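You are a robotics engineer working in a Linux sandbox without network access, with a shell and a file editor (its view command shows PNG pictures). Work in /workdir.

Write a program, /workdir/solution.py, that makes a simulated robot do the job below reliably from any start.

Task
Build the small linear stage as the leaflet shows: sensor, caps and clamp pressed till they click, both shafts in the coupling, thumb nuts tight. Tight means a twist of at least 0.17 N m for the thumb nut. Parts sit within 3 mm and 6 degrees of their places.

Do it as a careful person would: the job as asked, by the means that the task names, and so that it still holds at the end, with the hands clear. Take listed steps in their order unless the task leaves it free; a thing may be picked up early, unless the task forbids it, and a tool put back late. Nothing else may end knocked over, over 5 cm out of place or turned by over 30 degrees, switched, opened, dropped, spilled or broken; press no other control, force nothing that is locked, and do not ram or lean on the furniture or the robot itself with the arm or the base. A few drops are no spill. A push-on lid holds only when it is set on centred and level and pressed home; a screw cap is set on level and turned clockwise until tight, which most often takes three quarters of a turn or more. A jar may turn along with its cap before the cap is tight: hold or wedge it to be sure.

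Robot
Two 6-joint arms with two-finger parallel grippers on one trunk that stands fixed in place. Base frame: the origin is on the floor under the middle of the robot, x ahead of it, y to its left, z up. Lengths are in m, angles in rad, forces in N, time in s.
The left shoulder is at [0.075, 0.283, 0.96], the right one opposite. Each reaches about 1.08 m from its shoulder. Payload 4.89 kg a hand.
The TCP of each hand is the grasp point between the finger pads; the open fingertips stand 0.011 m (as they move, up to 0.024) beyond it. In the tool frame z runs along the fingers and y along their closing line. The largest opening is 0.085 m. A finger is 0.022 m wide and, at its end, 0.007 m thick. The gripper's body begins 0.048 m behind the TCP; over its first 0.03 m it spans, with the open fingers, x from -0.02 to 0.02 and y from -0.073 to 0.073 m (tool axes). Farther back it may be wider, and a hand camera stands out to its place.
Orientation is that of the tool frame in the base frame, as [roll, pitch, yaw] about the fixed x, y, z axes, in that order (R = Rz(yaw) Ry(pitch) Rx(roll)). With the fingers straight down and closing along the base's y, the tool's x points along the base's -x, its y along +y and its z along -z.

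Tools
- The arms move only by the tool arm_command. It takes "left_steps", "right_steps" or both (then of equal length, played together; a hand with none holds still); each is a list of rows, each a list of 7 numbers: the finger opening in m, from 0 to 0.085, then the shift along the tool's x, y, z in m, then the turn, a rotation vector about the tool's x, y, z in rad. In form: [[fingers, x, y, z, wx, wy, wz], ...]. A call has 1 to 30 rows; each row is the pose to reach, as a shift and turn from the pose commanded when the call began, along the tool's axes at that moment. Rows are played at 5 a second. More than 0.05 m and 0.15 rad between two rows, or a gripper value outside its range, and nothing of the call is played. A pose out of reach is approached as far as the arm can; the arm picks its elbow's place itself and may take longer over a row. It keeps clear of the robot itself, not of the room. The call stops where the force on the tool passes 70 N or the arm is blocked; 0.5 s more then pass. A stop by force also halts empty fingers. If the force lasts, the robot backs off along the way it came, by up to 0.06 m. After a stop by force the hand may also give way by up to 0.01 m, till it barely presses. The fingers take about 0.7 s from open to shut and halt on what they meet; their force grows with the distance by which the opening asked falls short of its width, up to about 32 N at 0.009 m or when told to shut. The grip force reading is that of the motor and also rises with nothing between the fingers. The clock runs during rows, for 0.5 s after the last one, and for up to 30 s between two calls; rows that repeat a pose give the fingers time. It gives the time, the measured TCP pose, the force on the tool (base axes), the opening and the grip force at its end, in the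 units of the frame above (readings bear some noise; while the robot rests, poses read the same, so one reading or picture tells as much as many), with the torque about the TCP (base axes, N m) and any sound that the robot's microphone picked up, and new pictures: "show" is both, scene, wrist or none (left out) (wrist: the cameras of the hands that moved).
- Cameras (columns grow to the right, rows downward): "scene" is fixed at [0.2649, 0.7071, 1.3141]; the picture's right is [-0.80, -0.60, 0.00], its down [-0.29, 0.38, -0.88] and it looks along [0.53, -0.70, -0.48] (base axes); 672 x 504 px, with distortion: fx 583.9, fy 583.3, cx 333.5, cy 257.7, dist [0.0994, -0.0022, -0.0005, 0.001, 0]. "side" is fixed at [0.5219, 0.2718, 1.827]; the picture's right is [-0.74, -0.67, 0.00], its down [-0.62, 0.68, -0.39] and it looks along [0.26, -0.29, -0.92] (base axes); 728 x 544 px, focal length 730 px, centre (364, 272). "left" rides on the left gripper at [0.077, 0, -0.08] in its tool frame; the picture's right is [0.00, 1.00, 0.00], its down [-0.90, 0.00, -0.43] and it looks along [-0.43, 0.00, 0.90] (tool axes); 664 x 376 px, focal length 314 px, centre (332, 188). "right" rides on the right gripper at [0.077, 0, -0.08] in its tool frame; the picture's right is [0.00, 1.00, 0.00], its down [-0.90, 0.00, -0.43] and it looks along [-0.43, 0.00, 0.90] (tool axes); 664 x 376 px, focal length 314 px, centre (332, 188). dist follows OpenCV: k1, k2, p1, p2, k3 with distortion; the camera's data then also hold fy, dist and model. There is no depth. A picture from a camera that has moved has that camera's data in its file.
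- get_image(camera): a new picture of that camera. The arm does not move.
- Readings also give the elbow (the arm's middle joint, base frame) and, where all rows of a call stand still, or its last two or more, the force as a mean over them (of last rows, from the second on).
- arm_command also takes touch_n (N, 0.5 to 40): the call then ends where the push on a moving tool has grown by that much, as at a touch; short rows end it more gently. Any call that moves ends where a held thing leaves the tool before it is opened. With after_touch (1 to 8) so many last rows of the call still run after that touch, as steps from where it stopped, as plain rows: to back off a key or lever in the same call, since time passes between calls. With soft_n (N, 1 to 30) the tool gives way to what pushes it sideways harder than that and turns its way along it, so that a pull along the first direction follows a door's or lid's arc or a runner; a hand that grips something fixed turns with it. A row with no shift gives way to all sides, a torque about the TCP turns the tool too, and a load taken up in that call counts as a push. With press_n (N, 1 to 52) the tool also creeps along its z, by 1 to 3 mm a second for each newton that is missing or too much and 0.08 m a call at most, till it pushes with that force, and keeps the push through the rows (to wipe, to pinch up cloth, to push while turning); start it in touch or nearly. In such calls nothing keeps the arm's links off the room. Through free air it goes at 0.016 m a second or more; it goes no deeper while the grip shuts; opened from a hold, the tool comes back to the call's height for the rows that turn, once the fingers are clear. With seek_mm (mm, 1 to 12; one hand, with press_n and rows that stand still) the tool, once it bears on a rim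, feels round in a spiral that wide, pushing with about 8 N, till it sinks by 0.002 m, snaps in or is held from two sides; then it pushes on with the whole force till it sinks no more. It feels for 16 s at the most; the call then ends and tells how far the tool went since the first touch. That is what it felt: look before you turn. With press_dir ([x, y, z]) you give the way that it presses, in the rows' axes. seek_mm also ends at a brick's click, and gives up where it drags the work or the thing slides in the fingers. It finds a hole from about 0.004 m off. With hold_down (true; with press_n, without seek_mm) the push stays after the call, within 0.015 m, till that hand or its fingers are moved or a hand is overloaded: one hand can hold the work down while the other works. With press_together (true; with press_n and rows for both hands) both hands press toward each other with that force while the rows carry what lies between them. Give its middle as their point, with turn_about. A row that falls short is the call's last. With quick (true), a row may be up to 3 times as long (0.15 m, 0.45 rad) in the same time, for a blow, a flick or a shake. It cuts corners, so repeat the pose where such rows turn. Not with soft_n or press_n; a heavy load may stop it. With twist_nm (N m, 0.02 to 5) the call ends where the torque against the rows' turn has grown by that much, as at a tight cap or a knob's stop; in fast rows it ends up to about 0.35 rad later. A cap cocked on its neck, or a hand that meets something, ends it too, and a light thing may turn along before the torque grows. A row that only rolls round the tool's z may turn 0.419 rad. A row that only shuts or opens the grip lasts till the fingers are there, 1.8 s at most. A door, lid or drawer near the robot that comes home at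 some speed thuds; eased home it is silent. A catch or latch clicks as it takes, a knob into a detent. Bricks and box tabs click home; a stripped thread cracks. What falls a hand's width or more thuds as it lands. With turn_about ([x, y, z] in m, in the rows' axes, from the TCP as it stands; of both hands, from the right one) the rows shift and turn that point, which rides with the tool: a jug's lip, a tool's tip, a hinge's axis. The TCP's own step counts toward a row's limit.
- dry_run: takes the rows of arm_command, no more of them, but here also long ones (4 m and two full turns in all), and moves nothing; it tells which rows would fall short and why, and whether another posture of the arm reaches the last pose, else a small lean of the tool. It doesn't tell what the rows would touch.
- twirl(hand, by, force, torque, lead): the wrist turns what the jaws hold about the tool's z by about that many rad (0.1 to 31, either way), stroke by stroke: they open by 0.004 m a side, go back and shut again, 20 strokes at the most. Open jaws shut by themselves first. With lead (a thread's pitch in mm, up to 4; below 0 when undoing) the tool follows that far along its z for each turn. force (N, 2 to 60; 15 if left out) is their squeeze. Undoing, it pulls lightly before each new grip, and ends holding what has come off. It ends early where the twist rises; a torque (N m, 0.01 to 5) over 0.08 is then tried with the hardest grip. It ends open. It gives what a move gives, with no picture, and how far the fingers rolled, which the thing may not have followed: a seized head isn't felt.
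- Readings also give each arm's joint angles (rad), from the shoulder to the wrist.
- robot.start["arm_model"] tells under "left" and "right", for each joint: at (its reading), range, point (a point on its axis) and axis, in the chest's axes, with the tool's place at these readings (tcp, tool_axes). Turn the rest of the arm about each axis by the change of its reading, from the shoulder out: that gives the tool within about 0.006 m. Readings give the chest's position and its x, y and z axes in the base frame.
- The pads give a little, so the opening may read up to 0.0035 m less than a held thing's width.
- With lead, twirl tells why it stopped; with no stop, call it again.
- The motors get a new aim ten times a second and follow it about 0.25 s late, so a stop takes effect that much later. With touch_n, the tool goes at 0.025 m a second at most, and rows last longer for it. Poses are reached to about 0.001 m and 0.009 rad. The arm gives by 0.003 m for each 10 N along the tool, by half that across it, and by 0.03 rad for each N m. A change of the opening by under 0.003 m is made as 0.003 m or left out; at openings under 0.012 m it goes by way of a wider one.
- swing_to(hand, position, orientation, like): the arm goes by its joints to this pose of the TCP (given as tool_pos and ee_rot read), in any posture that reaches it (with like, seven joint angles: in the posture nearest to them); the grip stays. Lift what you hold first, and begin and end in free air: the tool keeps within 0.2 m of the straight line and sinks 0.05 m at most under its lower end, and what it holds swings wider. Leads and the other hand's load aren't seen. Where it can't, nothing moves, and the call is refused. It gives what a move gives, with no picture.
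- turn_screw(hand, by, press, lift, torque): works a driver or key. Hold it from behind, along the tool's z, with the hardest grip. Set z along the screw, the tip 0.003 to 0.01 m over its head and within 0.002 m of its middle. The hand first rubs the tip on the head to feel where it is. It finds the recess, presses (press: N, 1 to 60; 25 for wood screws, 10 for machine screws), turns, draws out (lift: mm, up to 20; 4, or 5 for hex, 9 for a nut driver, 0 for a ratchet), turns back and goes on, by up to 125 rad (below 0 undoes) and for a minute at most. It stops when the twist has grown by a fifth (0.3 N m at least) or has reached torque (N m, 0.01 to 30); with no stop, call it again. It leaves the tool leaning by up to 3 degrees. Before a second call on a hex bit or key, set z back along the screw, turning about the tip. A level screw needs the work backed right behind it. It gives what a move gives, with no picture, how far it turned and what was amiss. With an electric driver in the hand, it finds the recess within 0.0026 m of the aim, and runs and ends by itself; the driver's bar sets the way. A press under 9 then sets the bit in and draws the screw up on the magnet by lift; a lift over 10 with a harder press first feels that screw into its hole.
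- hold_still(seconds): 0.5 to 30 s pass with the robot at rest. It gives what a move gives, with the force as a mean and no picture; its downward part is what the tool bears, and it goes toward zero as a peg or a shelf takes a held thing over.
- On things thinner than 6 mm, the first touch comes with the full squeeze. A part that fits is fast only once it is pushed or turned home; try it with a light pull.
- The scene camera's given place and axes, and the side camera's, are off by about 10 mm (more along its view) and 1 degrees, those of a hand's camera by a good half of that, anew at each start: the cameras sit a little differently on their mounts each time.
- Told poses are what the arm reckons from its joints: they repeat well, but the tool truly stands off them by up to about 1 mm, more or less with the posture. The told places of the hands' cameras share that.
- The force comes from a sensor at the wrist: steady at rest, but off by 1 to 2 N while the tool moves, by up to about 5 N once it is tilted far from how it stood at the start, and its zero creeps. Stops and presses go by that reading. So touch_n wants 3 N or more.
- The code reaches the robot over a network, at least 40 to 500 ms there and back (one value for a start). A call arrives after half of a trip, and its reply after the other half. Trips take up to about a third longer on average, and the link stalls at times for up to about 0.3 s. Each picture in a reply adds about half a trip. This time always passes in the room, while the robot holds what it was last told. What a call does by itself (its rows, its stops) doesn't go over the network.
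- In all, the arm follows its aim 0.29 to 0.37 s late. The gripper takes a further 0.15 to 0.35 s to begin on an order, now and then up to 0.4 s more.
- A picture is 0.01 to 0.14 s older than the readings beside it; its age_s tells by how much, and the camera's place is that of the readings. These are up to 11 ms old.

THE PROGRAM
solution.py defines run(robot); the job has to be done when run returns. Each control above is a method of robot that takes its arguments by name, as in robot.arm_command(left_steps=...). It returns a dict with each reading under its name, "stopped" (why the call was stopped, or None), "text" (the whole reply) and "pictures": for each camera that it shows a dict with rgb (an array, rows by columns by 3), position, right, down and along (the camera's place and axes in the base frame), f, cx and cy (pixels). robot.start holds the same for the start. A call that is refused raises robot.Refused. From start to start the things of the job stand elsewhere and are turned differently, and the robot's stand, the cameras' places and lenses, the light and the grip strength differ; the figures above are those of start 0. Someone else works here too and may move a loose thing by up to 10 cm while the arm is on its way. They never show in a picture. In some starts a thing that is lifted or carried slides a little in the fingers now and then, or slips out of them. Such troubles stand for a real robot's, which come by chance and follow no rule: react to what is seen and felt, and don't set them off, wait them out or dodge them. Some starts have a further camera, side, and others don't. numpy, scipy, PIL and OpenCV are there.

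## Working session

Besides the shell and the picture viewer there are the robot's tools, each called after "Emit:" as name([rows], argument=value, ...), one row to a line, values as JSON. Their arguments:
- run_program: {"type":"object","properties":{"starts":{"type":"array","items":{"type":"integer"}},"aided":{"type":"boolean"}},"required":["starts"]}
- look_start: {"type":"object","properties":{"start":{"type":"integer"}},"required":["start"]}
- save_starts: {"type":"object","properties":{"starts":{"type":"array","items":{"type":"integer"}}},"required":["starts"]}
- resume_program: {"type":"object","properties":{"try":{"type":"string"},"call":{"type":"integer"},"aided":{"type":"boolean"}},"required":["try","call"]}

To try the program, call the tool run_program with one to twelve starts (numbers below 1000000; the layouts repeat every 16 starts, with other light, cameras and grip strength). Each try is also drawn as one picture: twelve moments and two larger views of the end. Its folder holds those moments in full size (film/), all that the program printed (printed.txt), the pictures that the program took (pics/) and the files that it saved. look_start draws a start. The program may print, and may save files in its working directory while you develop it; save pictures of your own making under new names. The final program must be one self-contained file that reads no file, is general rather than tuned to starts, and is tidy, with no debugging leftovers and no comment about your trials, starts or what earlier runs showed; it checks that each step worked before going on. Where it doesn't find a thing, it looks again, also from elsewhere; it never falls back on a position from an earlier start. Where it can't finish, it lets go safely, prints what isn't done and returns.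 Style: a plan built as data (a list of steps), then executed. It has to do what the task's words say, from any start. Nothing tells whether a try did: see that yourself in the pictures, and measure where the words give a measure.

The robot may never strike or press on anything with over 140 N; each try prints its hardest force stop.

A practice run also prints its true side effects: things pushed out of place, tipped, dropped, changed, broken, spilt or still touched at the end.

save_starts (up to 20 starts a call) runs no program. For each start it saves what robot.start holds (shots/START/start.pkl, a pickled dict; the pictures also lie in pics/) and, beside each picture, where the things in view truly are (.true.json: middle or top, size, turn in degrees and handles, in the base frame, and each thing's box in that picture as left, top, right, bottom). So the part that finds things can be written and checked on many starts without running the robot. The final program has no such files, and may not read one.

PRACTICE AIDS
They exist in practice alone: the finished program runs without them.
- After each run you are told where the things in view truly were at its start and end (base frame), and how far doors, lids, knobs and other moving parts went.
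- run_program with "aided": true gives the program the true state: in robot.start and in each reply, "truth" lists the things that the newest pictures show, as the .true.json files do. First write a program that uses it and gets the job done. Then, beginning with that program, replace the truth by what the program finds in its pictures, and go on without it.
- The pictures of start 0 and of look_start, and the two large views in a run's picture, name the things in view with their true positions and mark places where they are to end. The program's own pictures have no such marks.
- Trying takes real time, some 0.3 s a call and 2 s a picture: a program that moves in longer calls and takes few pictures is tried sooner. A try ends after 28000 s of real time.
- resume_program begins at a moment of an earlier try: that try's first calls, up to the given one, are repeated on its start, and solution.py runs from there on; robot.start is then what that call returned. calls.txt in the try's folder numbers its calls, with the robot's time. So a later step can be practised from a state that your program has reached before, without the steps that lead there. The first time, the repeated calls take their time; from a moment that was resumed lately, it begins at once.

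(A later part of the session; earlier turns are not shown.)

View /workdir/dev/m1.png

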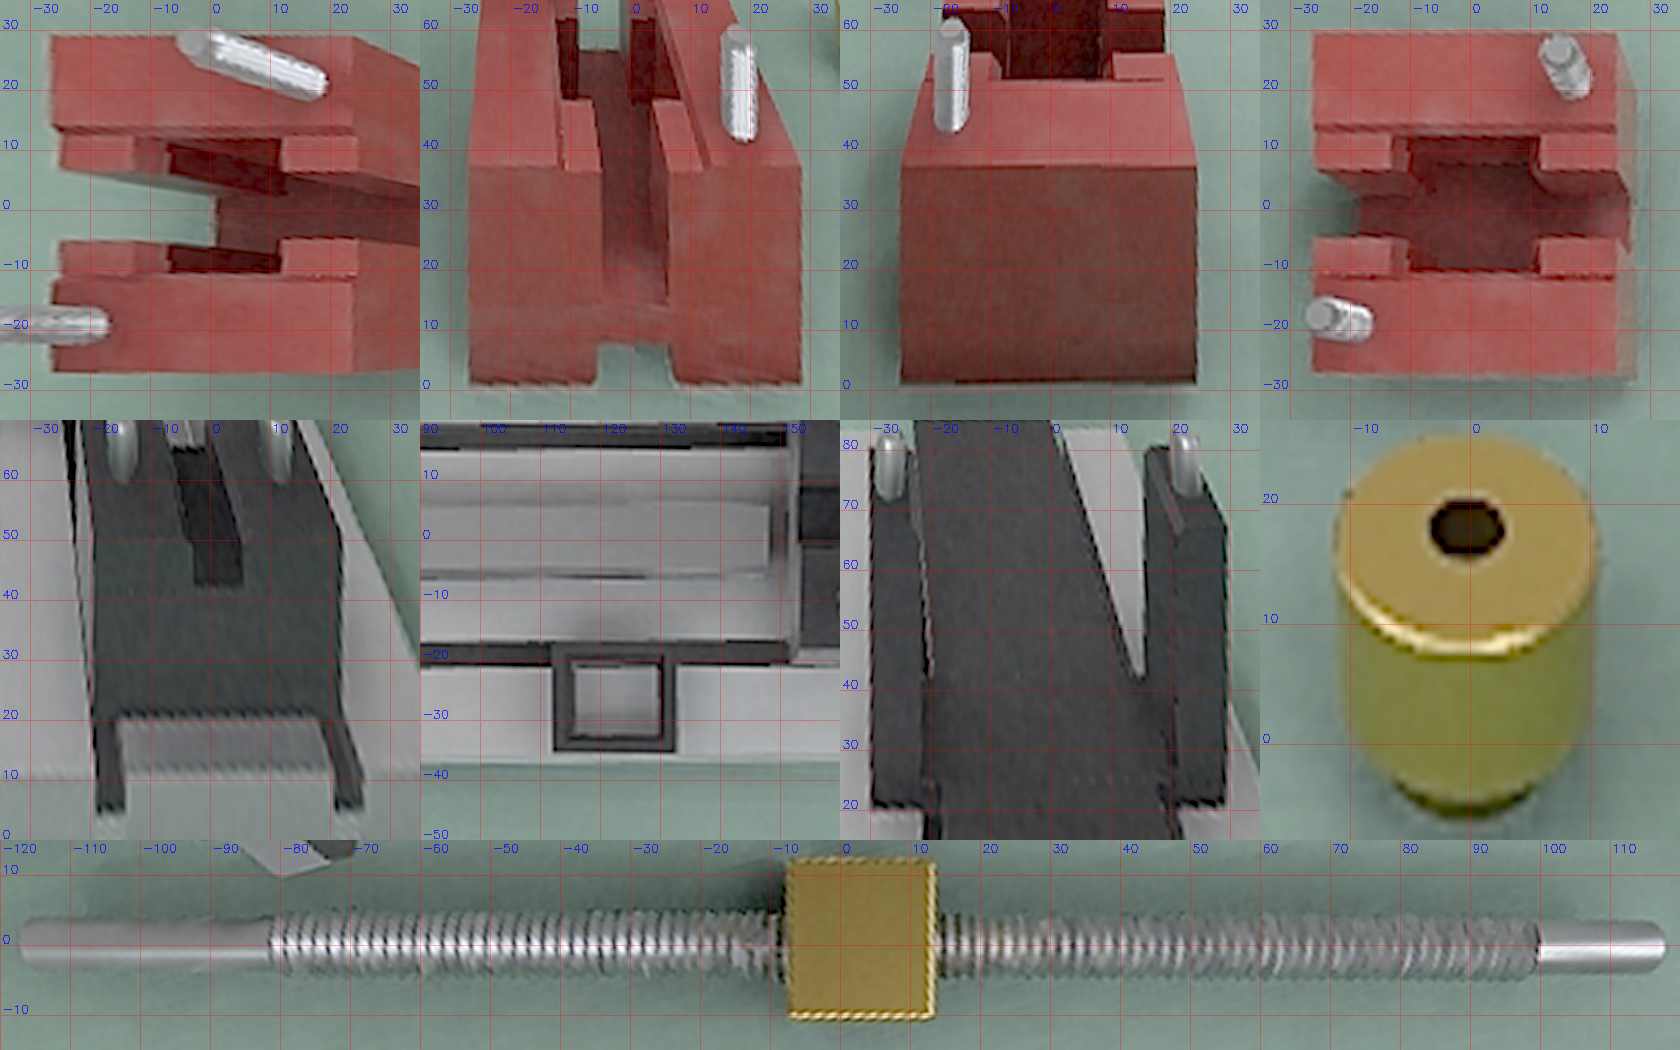

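```bash
cd /workdir; mkdir -p dev/src
cat > dev/src/00_head.py <<'E'
"""Builds the small linear stage of the leaflet with two arms and their hand cameras.

Every part is modelled as a few convex prisms. The models are fitted to the edges in the hand
cameras' pictures: on the table, in the fingers and, as a check, in place on the bed. PLAN, at the
end of the file, lists the leaflet's steps; run() carries them out.

Shapes are drawn in mm; everything else is in m, rad, N and s. Poses are 4 x 4 matrices.
"""
from dataclasses import dataclass, field
from itertools import product

import cv2
import numpy as np
from scipy.spatial.transform import Rotation

MM = 0.001
DEG = np.pi / 180
TABLE_Z = 0.74
X, Y, Z = np.eye(3)


class Trouble(Exception):
    """Something did not go as it should; the step may be tried again."""


# ---------------------------------------------------------------- poses

def pose(place=(0, 0, 0), turn=(0, 0, 0)):
    """The pose with this place and this rotation vector."""
    out = np.eye(4)
    out[:3, :3] = cv2.Rodrigues(np.array(turn, float))[0]
    out[:3, 3] = place
    return out


def inverse(frame):
    out = np.eye(4)
    out[:3, :3] = frame[:3, :3].T
    out[:3, 3] = -frame[:3, 3] @ frame[:3, :3]
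    return out


def carry(frame, points):
    """Points of a frame in that frame's parent."""
    return np.asarray(points) @ frame[:3, :3].T + frame[:3, 3]


def shifted(frame, shift):
    """A pose moved along its parent's axes."""
    out = frame.copy()
    out[:3, 3] += shift
    return out


def turn_of(frame):
    return Rotation.from_matrix(frame[:3, :3]).as_rotvec()


def gap(a, b):
    """The distance and the angle between two poses."""
    cosine = (np.sum(a[:3, :3] * b[:3, :3]) - 1) / 2
    return np.linalg.norm(a[:3, 3] - b[:3, 3]), np.arccos(np.clip(cosine, -1, 1))


def unit(vectors):
    return vectors / (np.linalg.norm(vectors, axis=-1, keepdims=True) + 1e-12)


E
cat > dev/src/10_solids.py <<'E'
# ---------------------------------------------------------------- solids

TABLE, GREY, STEEL, BLACK, RED, BLUE, ORANGE, YELLOW, BRASS, WOOD = range(10)
COLOURS = np.array([[85, 125, 105], [135, 135, 135], [125, 125, 125], [32, 32, 32], [125, 30, 30], [35, 80, 160],
                    [205, 90, 30], [195, 160, 30], [140, 105, 30], [175, 135, 85]], float)


class Prism:
    """A convex outline drawn out along an axis; the outline runs anticlockwise in the next two axes."""

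    def __init__(self, colour, axis, outline, low, high, smooth=False):
        outline = np.array(outline, float) * MM
        count = len(outline)
        order = np.argsort([(axis + 1) % 3, (axis + 2) % 3, axis])
        below, above = (np.c_[outline, np.full(count, end * MM)][:, order] for end in (low, high))
        along = np.eye(3)[axis]
        sides = unit(np.cross(np.roll(below, -1, 0) - below, along))
        side = np.arange(count)
        self.colour = colour
        self.corners = np.r_[below, above]
        self.normals = np.r_[sides, [-along, along]]
        self.offsets = np.r_[np.sum(sides * below, 1), -low * MM, high * MM]
        self.starts = np.r_[below, above, below]
        self.ends = np.r_[np.roll(below, -1, 0), np.roll(above, -1, 0), above]
        self.flanks = self.normals[np.c_[np.tile(side, 3), np.r_[[count] * count, [count + 1] * count, np.roll(side, 1)]]]
        self.smooth = np.r_[np.zeros(2 * count, bool), np.full(count, smooth)]


def box(colour, x, y, z):
    (x0, x1), (y0, y1) = sorted(x), sorted(y)
    return Prism(colour, 2, [(x0, y0), (x1, y0), (x1, y1), (x0, y1)], *z)


def rod(colour, axis, centre, radius, span):
    count = 24 if radius > 6 else 12
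    angles = np.arange(count) * 2 * np.pi / count
    radius = radius * 2 / (1 + np.cos(np.pi / count))
    return Prism(colour, axis, np.array(centre) + radius * np.c_[np.cos(angles), np.sin(angles)], *span, smooth=True)


def spot(x, y, radius, z):
    """A hole or dark mark in a top face."""
    return rod(BLACK, 2, (x, y), radius, (z - 1, z + 0.05))


def both(half):
    return -half, half


class Shape:
    """A union of prisms that rays can be cast at."""

    def __init__(self, *prisms):
        self.prisms = prisms
        for name in ("corners", "normals", "offsets", "starts", "ends", "flanks", "smooth"):
            setattr(self, name, np.concatenate([getattr(prism, name) for prism in prisms]))
        counts = [len(prism.offsets) for prism in prisms]
        self.first = np.cumsum([0] + counts[:-1])
        self.owner = np.repeat(np.arange(len(prisms)), counts)
        self.colours = np.array([prism.colour for prism in prisms])
        self.low, self.high = self.corners.min(0), self.corners.max(0)
        self.radius = np.linalg.norm(self.corners, axis=1).max()

    def cast(self, eye, rays):
        """For each ray: how many of its lengths away it hits (inf if not), the colour and the normal there."""
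        reach, colour, normal = np.full(len(rays), np.inf), np.full(len(rays), TABLE), np.zeros((len(rays), 3))
        ends = (np.array([self.low, self.high]) - eye)[:, None] / np.where(rays == 0, 1e-12, rays)
        near = np.flatnonzero(ends.min(0).max(1) <= ends.max(0).min(1))
        if len(near):
            slope = (rays[near] @ self.normals.T).astype(np.float32)
            slope[slope == 0] = 1e-12
            t = (self.offsets - self.normals @ eye).astype(np.float32) / slope
            entries = np.where(slope < 0, t, -np.inf)
            enter = np.maximum.reduceat(entries, self.first, axis=1)
            leave = np.minimum.reduceat(np.where(slope > 0, t, np.inf), self.first, axis=1)
            enter[(enter > leave) | (enter < 0)] = np.inf
            prism = enter.argmin(1)
            face = np.where(self.owner == prism[:, None], entries, -np.inf).argmax(1)
            hit = np.isfinite(enter.min(1))
            reach[near] = enter.min(1)
            colour[near[hit]], normal[near[hit]] = self.colours[prism[hit]], self.normals[face[hit]]
        return reach, colour, normal

    def distance(self, points):
        """A lower bound on each point's distance from the shape; below 0 inside it."""
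        heights = points @ self.normals.T - self.offsets
        return np.maximum.reduceat(heights, self.first, axis=1).min(1)

    def outline(self, eye, focal, spacing):
        """Points about every few pixels on the edges seen from eye: place, direction, colours left and right."""
        facing = np.einsum("eki,ei->ek", self.flanks, eye - self.starts) > 0
        shown = np.flatnonzero(np.where(self.smooth, facing[:, 0] != facing[:, 1], facing.any(1)))
        angle = np.linalg.norm(unit(self.starts[shown] - eye) - unit(self.ends[shown] - eye), axis=1)
        counts = np.ceil(angle * focal / spacing).astype(int)
        edge = np.repeat(shown, counts)
        share = (np.arange(len(edge)) - np.repeat(np.cumsum(counts) - counts, counts) + 0.5) / np.repeat(counts, counts)
        run = self.ends[edge] - self.starts[edge]
        points = self.starts[edge] + share[:, None] * run
        rays = points - eye
        depth = np.linalg.norm(rays, axis=1)
        aside = unit(np.cross(rays, run)) * (depth / focal)[:, None] * 0.7
        reach, colour, normal = (np.split(a, 3) for a in self.cast(eye, np.r_[rays, rays - aside, rays + aside]))
        crease = np.sum(normal[1] * normal[2], 1) < 0.5
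        keep = (reach[0] > 1 - 0.25 * MM / depth) & ((colour[1] != colour[2]) | crease)
        self.ident = edge[keep], share[keep]  # DEV
        return points[keep], unit(run[keep]), colour[1][keep], colour[2][keep]


E
cat > dev/pmodels.py <<'E'
def bed(d):
    P=[box(GREY,(d['x0'],d['x1']),both(d['w']),(0,d['h']))]
    h=d['h']
    P+=[box(BLACK,(d['x0']+.2,d['x1']-.2),(s*d['s0'],s*d['s1']),(h-1,h+0.1)) for s in(-1,1)]
    P+=[box(BLACK,(d['p0'],d['p1']),both(d['pw']),(h,d['ph']))]
    P+=[box(GREY,(-24,148),both(6),(h,28))]
    for s in(-1,1):
        P+=[box(BLACK,(d['mx']-d['ml'],d['mx']+d['ml']),(s*d['m0'],s*d['m1']),(h,d['mh'])),rod(STEEL,2,(d['mx'],s*d['my']),d['pr'],(d['mh'],d['mh']+d['pl']))]
    for k in('b1','b2'):
        x=(d[k]-d['bl'],d[k]+d['bl'])
        P+=[box(BLACK,x,both(d['bw']),(h,d['nz']))]
        for s in(-1,1):
            P+=[box(BLACK,x,(s*d['nw'],s*d['bw']),(d['nz'],d['bh'])),rod(STEEL,2,(d[k],s*d['by']),d['pr'],(d['bh'],d['bh']+d['pl']))]
    sx,sy=d['sx'],d['sy']
    for s in(-1,1):
        P+=[box(BLACK,(sx+s*d['ix'],sx+s*d['ox']),(sy-d['oy'],sy+d['oy']),(h,d['sh'])),box(BLACK,(sx-d['ox'],sx+d['ox']),(sy+s*d['iy'],sy+s*d['oy']),(h,d['sh']))]
    return Shape(*P)
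def carriage(d):
    P=[box(RED,both(d['l']),both(d['w']),(d['g'],d['f']))]
    for s in(-1,1):
        P+=[box(RED,both(d['l']),(s*d['gw'],s*d['w']),(0,d['g'])),box(RED,both(d['l']),(s*d['pw'],s*d['w']),(d['f'],d['h'])),rod(STEEL,2,(s*d['sx'],s*d['sy']),d['sr'],(d['h'],d['sh']))]
        for t in(-1,1): P+=[box(RED,(t*d['pl'],t*d['l']),(s*d['sw'],s*d['pw']),(d['f'],d['h2']))]
    return Shape(*P)
def screw(d):
    return Shape(box(BRASS,both(d['nl']),both(d['nw']),both(d['nw'])),rod(STEEL,0,(0,0),d['r'],(d['t0'],d['t1'])),rod(STEEL,0,(0,0),d['j'],(d['e0'],d['e1'])))
def bar(c):
    return lambda d: Shape(box(c,both(d['w']),both(d['l']),(0,d['h'])),spot(0,d['y'],d['r'],d['h']),spot(0,-d['y'],d['r'],d['h']))
def sensor(d): return Shape(box(YELLOW,both(d['l']),both(d['w']),(0,d['h'])),spot(0,0,d['r'],d['h']))
def nut(d): return Shape(rod(BRASS,2,(0,0),d['r'],(d['c'],d['h'])),rod(BRASS,2,(0,0),d['cr'],(0,d['c'])),spot(0,0,d['hr'],d['h']))
def motor(d):
    a,b=d['w'],d['c']; o=[(a,-b),(a,b),(b,a),(-b,a),(-a,b),(-a,-b),(-b,-a),(b,-a)]
    xs=[d['x0'],d['x1'],d['x2'],d['x3'],0]
    return Shape(*[Prism(c,0,o,xs[i],xs[i+1]) for i,c in enumerate((BLACK,GREY,BLACK,GREY))],rod(GREY,0,(0,0),11,(0,2)),rod(STEEL,0,(0,0),d['r'],(0,d['e'])))
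def coupling(d): return Shape(rod(BRASS,0,(0,0),d['r'],both(d['l'])),rod(BLACK,0,(0,0),d['b'],both(d['l']+.05)))
def plate(d): return Shape(box(BLACK,both(d['l']),both(d['w']),(0,d['h'])))
MODELS={'bed':(bed,dict(x0=-170,x1=172,w=38,h=20,s0=17,s1=21,p0=-167,p1=-81,pw=17,ph=25,mx=-111,ml=8,m0=22,m1=30,mh=67,my=26,pr=2.4,pl=9,b1=-36,b2=160,bl=8,bw=21,nz=42,nw=4.2,bh=50.5,by=14,sx=122,sy=-26,ix=7.3,iy=6.3,ox=10.3,oy=9.3,sh=30)),
'carriage':(carriage,dict(l=25,w=28,g=6.5,f=13,gw=6.3,pw=12,h=36,h2=35,sx=18,sy=20,sr=2.8,sh=53,pl=11,sw=5.7)),
'screw':(screw,dict(nl=10,nw=11,r=5,j=4,t0=-83,t1=97,e0=-118,e1=114.5)),
'cap':(bar(BLUE),dict(w=8,l=21,h=16,y=14,r=2.8)),'clamp':(bar(ORANGE),dict(w=8,l=30,h=16,y=26,r=2.8)),
'sensor':(sensor,dict(l=7,w=6,h=30,r=3.3)),'nut':(nut,dict(r=11,c=6,h=18,cr=7,hr=3.2)),
'motor':(motor,dict(w=21,c=17,x0=-64,x1=-48,x2=-40,x3=-8,r=4,e=20)),'coupling':(coupling,dict(r=10.5,l=15,b=4.3)),'plate':(plate,dict(l=45,w=29,h=10))}
E
cat > dev/src/20_view.py <<'E'
# ---------------------------------------------------------------- pictures

class View:
    """A hand camera's picture, with the tool's pose when it was taken."""

    def __init__(self, hand, picture, tool, opening):
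        self.hand, self.tool, self.opening = hand, tool, opening
        self.image = picture["rgb"].astype(np.float32)
        self.focal = picture["f"]
        self.centre = np.array([picture["cx"], picture["cy"]]) - 0.5
        self.size = np.array(self.image.shape[1::-1])

    @property
    def camera(self):
        return self.tool @ self.hand.mount

    def pixels(self, points):
        """Where points of the camera's frame lie in the picture."""
        return points[..., :2] / np.maximum(points[..., 2:], 1e-3) * self.focal + self.centre

    def inside(self, pixels, margin=0):
        return np.all((pixels >= margin) & (pixels <= self.size - 1 - margin), axis=-1)


def sample(image, pixels):
    """The image's values at a table of pixel places."""
    return cv2.remap(image, pixels.astype(np.float32), None, cv2.INTER_LINEAR, borderMode=cv2.BORDER_REPLICATE)


def find_edges(view, pixels, normals, left, right, reach):
    """How far along each normal the step from one colour to the other lies, and how plain it is (0 to 1)."""
    steps = np.arange(-reach - 1.5, reach + 1.6, 0.5)
    lines = pixels[:, None] + steps[:, None] * normals[:, None]
    along = (normals[:, ::-1] * [1, -1])[:, None]
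    profile = sum(sample(view.image, lines + k * along) for k in (-1, 0, 1)) / 3
    slope = (profile[:, 4:] - profile[:, :-4] + 2 * (profile[:, 3:-1] - profile[:, 1:-3])) / 4
    wanted = COLOURS[right] - COLOURS[left]
    tinted = (np.maximum(left, right) >= RED) | (np.minimum(left, right) == TABLE) & (np.maximum(left, right) != BLACK)
    wanted = unit(wanted - 0.9 * tinted[:, None] * wanted.mean(1, keepdims=True))
    strength = np.linalg.norm(slope, axis=2)
    agreement = np.where((left == right)[:, None], 0.3 * strength, np.einsum("nsc,nc->ns", slope, wanted))
    places = steps[3:-3]
    peak = (strength[:, 1:-1] >= strength[:, :-2]) & (strength[:, 1:-1] > strength[:, 2:])
    merit = peak * np.maximum(agreement[:, 1:-1], 0)
    best = (merit * np.exp(-0.7 * (places / reach) ** 2)).argmax(1)
    rows = np.arange(len(best))
    before, top, after = (strength[rows, best + k] for k in range(3))
    offsets = places[best] + 0.25 * np.clip((after - before) / np.maximum(2 * top - before - after, 1e-6), -1, 1)
    return offsets, np.clip((merit[rows, best] - 1.5) / 6, 0, 1)


E
cat > dev/dims.py <<'E'
import pickle,sys
for f in ('src/00_head','src/10_solids','src/20_view','pmodels'): exec(open(f'dev/{f}.py').read())
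from scipy.optimize import least_squares
np.set_printoptions(suppress=True,linewidth=200,precision=2)
sh=pickle.load(open('runs/003_start12/shots.pkl','rb')); cal=pickle.load(open('runs/003_start12/cal.pkl','rb'))
class H: pass
hands={k:H() for k in cal}; hands['right'].mount=pose(cal['right'][:3],cal['right'][3:]); hands['left'].mount=np.eye(4)
def told(p):
    T=np.eye(4);T[:3,:3]=Rotation.from_matrix(np.c_[p['right'],p['down'],p['along']]).as_matrix();T[:3,3]=p['position'];return T
V=[View(hands[s['hand']],s['pic'],told(s['pic']),0.085) for s in sh]
def fingermask(px): return ~((px[:,1]>235)&((px[:,0]<245-(px[:,1]-250)*.3)|(px[:,0]>430+(px[:,1]-250)*.3)))
def fit(name,T,ids,fixed=(),mount=False,reaches=(6,4,3,2,2,2),jit=0.3):
    fn,d=MODELS[name]; d=dict(d); keys=[k for k in d if k not in fixed]; d0=dict(d)
    hand=V[ids[0]].hand; dv={i:np.zeros(3) for i in ids}; Tz=T[2,3]
    for it,reach in enumerate(reaches):
        S=fn(d); Sd=[fn({**d,k:d[k]+0.01}) for k in keys]
        rows=[];rhs=[];W=[];ov={}
        for n,i in enumerate(ids):
            v=V[i]; C=shifted(v.camera,dv[i]); M=inverse(C)@T
            P,t,l,r=S.outline(inverse(M)[:3,3],v.focal,2); e,f=S.ident
            Pc=carry(M,P); px=v.pixels(Pc); ok=v.inside(px,6)&fingermask(px)&(Pc[:,2]>0.03)
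            if not ok.any(): continue
            P,t,l,r,e,f,Pc,px=[a[ok] for a in(P,t,l,r,e,f,Pc,px)]
            tp=unit(v.pixels(Pc+1e-4*t@M[:3,:3].T)-px); nr=np.c_[-tp[:,1],tp[:,0]]
            off,w=find_edges(v,px,nr,l,r,reach)
            g=np.c_[nr,-(nr*Pc[:,:2]).sum(1)/Pc[:,2]]*v.focal/Pc[:,2:]
            go=g@M[:3,:3]
            J=np.zeros((len(P),10+len(keys)+3*len(ids)))
            J[:,:3]=go; J[:,3]=np.cross(P,go)[:,2]; J[:,4:7]=-g; J[:,7:10]=-np.cross(Pc,g)
            for k,s2 in enumerate(Sd): J[:,10+k]=((s2.starts[e]+f[:,None]*(s2.ends[e]-s2.starts[e])-P)*go).sum(1)/1e-5
            J[:,10+len(keys)+3*n:][:,:3]=-g@C[:3,:3].T
            rows.append(J);rhs.append(off);W.append(w);ov[i]=(px,nr,off,w)
        J=np.vstack(rows);b=np.concatenate(rhs);w0=np.concatenate(W)
        sig=np.r_[.02,.02,.0005,.2,[.008 if mount else 1e-7]*3,[.01 if mount else 1e-7]*3,[1e-7 if it<len(reaches)-4 else .002]*len(keys),[jit*MM]*3*len(ids)]
        cur=np.r_[0,0,T[2,3]-Tz,0,[0]*6,[(d[k]-d0[k])*MM for k in keys],np.concatenate([dv[i] for i in ids])]
        x=np.zeros(len(sig))
        for sc in (reach,reach/2,reach/3,reach/4,reach/4):
            w=w0/(1+((b-J@x)/sc)**2); A=(J.T*w)@J+np.diag(sig**-2.); x=np.linalg.solve(A,(J.T*w)@b-cur/sig**2)
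        T=T@pose(x[:3],[0,0,x[3]]); hand.mount=hand.mount@pose(x[4:7],x[7:10])
        for k,kk in enumerate(keys): d[kk]+=x[10+k]*1000
        for n,i in enumerate(ids): dv[i]+=x[10+len(keys)+3*n:][:3]
    sd=np.sqrt(np.diag(np.linalg.inv(A)))*1000
    print(name,'pos',T[:3,3]*1000,'yaw',round(turn_of(T)[2]/DEG,2),'med',round(np.median(abs(b[w0>.5])),3),'mount',hand.mount[:3,3]*1000,turn_of(hand.mount)*1000)
    print('   ',' '.join(f'{k}={d[k]:.2f}({sd[10+i]:.2f})' for i,k in enumerate(keys)))
    if name=='bed': print(np.array([dv[i] for i in ids]).T*1000)
    return ov
def P(x,y,z,yaw): return pose([x,y,z],[0,0,yaw*DEG])
if __name__=='__main__':
    ov=fit('bed',P(.865,-.152,.74,-89),list(range(7,20))+[33,34,35],fixed=('b2',),mount=True)
    fit('carriage',P(.897,-.443,.74,-171),[20,21,22,23,8,7])
    fit('screw',P(.7615,-.146,.751,-106),[32,33,34,35,16,19])
    fit('cap',P(.74,-.304,.74,33),[24,25,26,27,29])
    fit('nut',P(.681,-.285,.74,0),[28,29,30,31])
    fit('sensor',P(.665,.022,.74,175),[36,37,38,39])
    fit('clamp',P(.875,.108,.74,-31),[44,45,46,47,48,51,55],mount=True,reaches=(16,12,8,6,4,3,2,2,2))
    fit('motor',P(.675,.178,.761,-86)@pose([.022,0,0]),[40,41,42,43])
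    fit('coupling',P(.902,.242,.7565,-99),[48,49,50,51,52,55,46])
    fit('plate',P(.911,.339,.756,-107),[50,52,53,54,55])
    ims=[]
    for i in (11,16):
        im=cv2.resize((255*(V[i].image[:,:,::-1]/255)**.6).astype(np.uint8),None,fx=2,fy=2,interpolation=cv2.INTER_CUBIC)
        for p,n,o,w in zip(*ov[i]): cv2.circle(im,tuple(np.round(p*2+.5).astype(int)),1,(0,255,0) if abs(o)<.6 and w>.3 else (0,0,255) if w>.3 else (255,0,0),-1)
        ims.append(im)
    cv2.imwrite('dev/m1.png',np.vstack([ims[0][200:560],ims[1][:620]]))
E
time python3 dev/dims.py
```

```text
bed pos [ 865.42 -151.98  740.58] yaw -88.71 med 0.25 mount [-1.32  0.17 -8.83] [ 1.53 -8.58 -4.04]
    x0=-170.35(0.17) x1=172.05(0.07) w=37.59(0.03) h=19.27(0.05) s0=16.65(0.02) s1=21.41(0.02) p0=-169.31(0.18) p1=-81.38(0.12) pw=18.04(0.05) ph=23.76(0.09) mx=-110.34(0.13) ml=7.00(0.03) m0=21.40(0.05) m1=29.92(0.03) mh=66.52(0.09) my=26.23(0.05) pr=2.37(0.02) pl=8.45(0.07) b1=-36.23(0.09) bl=7.93(0.02) bw=21.03(0.02) nz=41.06(0.12) nw=4.10(0.05) bh=49.80(0.07) by=14.09(0.03) sx=121.96(0.05) sy=-26.94(0.04) ix=7.44(0.07) iy=5.81(0.08) ox=10.50(0.04) oy=9.49(0.03) sh=27.17(0.09)
[[-0.17  0.14 -0.18  0.19 -0.12  0.1  -0.14  0.27  0.23 -0.03  0.11  0.07  0.07 -0.19 -0.18 -0.18]
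 [-0.02  0.01 -0.17  0.11  0.06  0.24 -0.08  0.25  0.23  0.14 -0.08 -0.15  0.06 -0.21 -0.3  -0.1 ]
 [ 0.13 -0.01 -0.02  0.02  0.04  0.17 -0.09  0.13 -0.05 -0.12  0.02 -0.22 -0.3   0.02  0.24 -0.19]]
carriage pos [ 897.48 -443.9   739.94] yaw -171.01 med 0.187 mount [-1.32  0.17 -8.83] [ 1.53 -8.58 -4.04]
    l=25.03(0.04) w=27.93(0.05) g=7.03(0.28) f=13.63(0.23) gw=6.54(0.21) pw=10.93(0.09) h=36.90(0.10) h2=36.07(0.11) sx=17.96(0.06) sy=19.98(0.07) sr=2.88(0.04) sh=52.26(0.14) pl=12.41(0.08) sw=5.69(0.05)
screw pos [ 761.17 -147.19  750.82] yaw -106.34 med 0.408 mount [-1.32  0.17 -8.83] [ 1.53 -8.58 -4.04]
    nl=9.77(0.05) nw=10.65(0.04) r=3.60(0.04) j=3.23(0.07) t0=-82.40(0.97) t1=96.47(0.96) e0=-119.22(0.42) e1=112.89(0.25)
cap pos [ 739.66 -304.93  740.15] yaw 33.45 med 0.122 mount [-1.32  0.17 -8.83] [ 1.53 -8.58 -4.04]
    w=7.88(0.04) l=20.85(0.05) h=15.42(0.10) y=14.01(0.07) r=2.80(0.05)
nut pos [ 681.16 -285.44  740.19] yaw 2.4 med 0.198 mount [-1.32  0.17 -8.83] [ 1.53 -8.58 -4.04]
    r=11.06(0.04) c=6.11(0.42) h=17.31(0.39) cr=6.97(0.32) hr=3.25(0.07)
sensor pos [664.95  21.2  740.33] yaw 175.15 med 0.109 mount [-1.32  0.17 -8.83] [ 1.53 -8.58 -4.04]
    l=7.08(0.04) w=6.11(0.05) h=29.33(0.16) r=3.49(0.07)
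clamp pos [875.46 107.87 740.45] yaw -31.23 med 0.112 mount [ 0.92  3.01 16.88] [-3.18  5.13  6.22]
    w=7.95(0.04) l=30.01(0.11) h=15.42(0.10) y=26.25(0.10) r=2.74(0.04)
motor pos [677.6  151.69 761.23] yaw -85.87 med 0.197 mount [ 0.92  3.01 16.88] [-3.18  5.13  6.22]
    w=20.86(0.04) c=16.90(0.06) x0=-67.91(0.14) x1=-52.07(0.12) x2=-43.96(0.11) x3=-9.06(0.08) r=3.33(0.82) e=17.86(0.86)
coupling pos [903.13 242.19 756.74] yaw -107.04 med 0.268 mount [ 0.92  3.01 16.88] [-3.18  5.13  6.22]
    r=10.87(0.04) l=14.71(0.04) b=4.33(0.10)
plate pos [912.12 338.91 756.02] yaw -107.1 med 0.11 mount [ 0.92  3.01 16.88] [-3.18  5.13  6.22]
    l=44.86(0.06) w=28.96(0.04) h=9.70(0.06)
real	0m6.891s
user	0m11.894s
sys	0m0.587s
```

View /workdir/dev/m1.png

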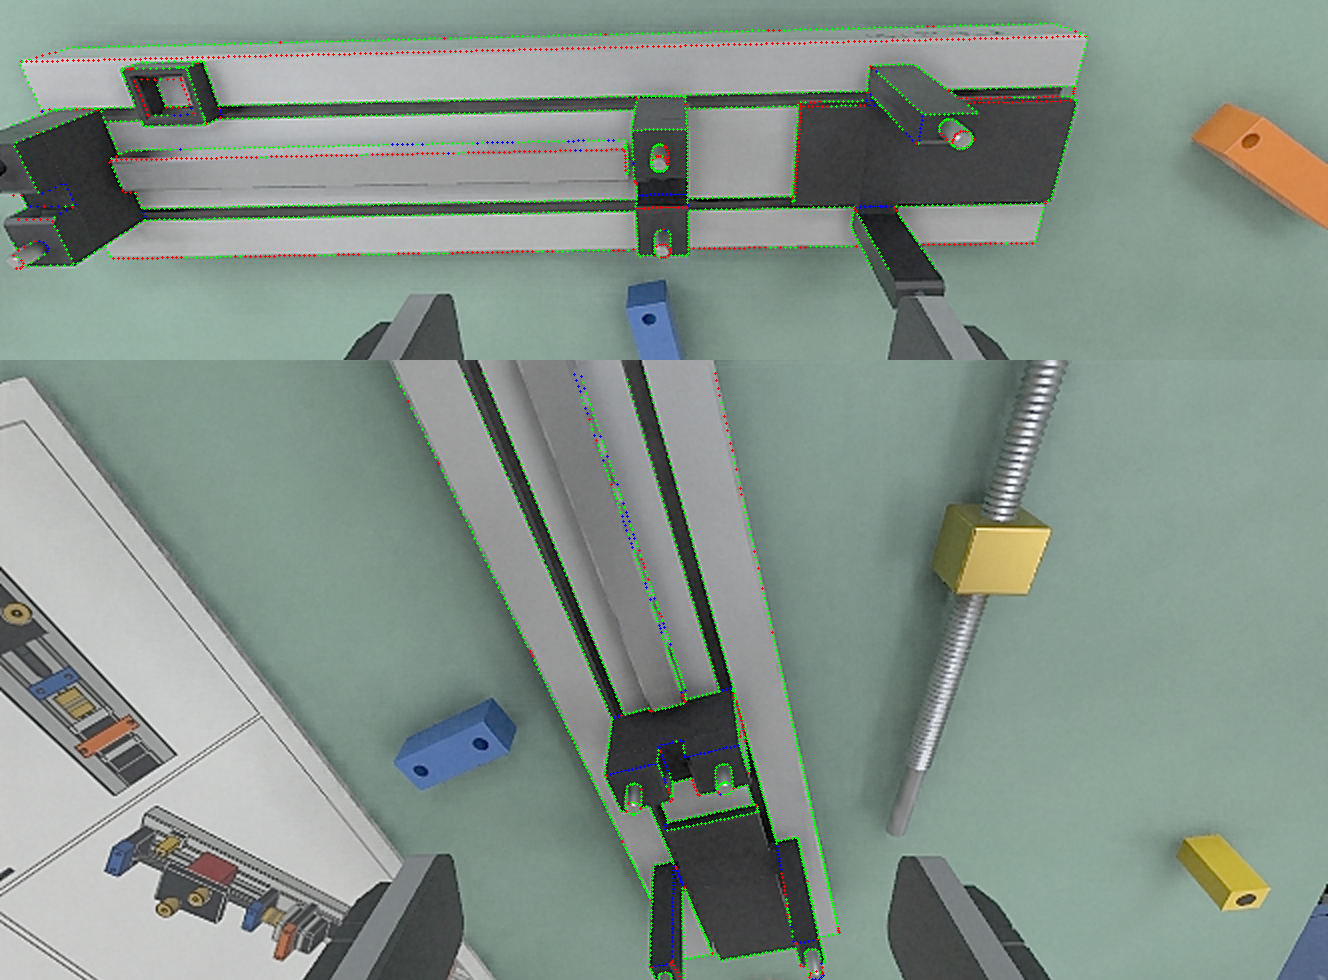

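```bash
cd /workdir; cat > dev/fing.py <<'E'
import sys; sys.argv=['x']
exec(open('dev/dims.py').read().split("if __name__")[0])
NOM=np.eye(4); a=np.arcsin(0.431); NOM[:3,:3]=np.c_[[0,1,0],[-np.cos(a),0,-np.sin(a)],[-np.sin(a),0,np.cos(a)]]; NOM[:3,3]=[.077,0,-.08]
print(np.mean([s['R'].T@s['pic']['along'] for s in sh],0)*1000)
ms={'right':pose(np.array([-1.32,0.17,-8.83])*MM,np.array([1.53,-8.58,-4.04])*MM),'left':pose(np.array([0.92,3.01,16.88])*MM,np.array([-3.18,5.13,6.22])*MM)}
S=Shape(*[box(GREY,both(11),(s*42.5,s*49.5),(-26.5,11)) for s in(-1,1)])
ims=[]
for i,h in((36,'right'),(40,'left')):
    v=V[i]; M=inverse(NOM@ms[h]); P,t,l,r=S.outline(inverse(M)[:3,3],v.focal,3); px=v.pixels(carry(M,P))
    im=cv2.resize((255*(v.image[:,:,::-1]/255)**.5).astype(np.uint8),None,fx=3,fy=3,interpolation=cv2.INTER_CUBIC)
    for p in px: cv2.circle(im,tuple(np.round(p*3+1).astype(int)),1,(0,0,255),-1)
    ims.append(im[690:,150:-150])
im=sh[6]['pic']['rgb'][::-1,::-1,::-1]
c=cv2.resize(im[205:265,340:530],None,fx=8,fy=8,interpolation=cv2.INTER_CUBIC)
o=np.zeros((480,ims[0].shape[1],3),np.uint8);o[:,:c.shape[1]]=c
cv2.imwrite('dev/m1.png',np.vstack(ims+[o]))
E
python3 dev/fing.py
```

```text
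[-430.77   -0.44  902.47]
```

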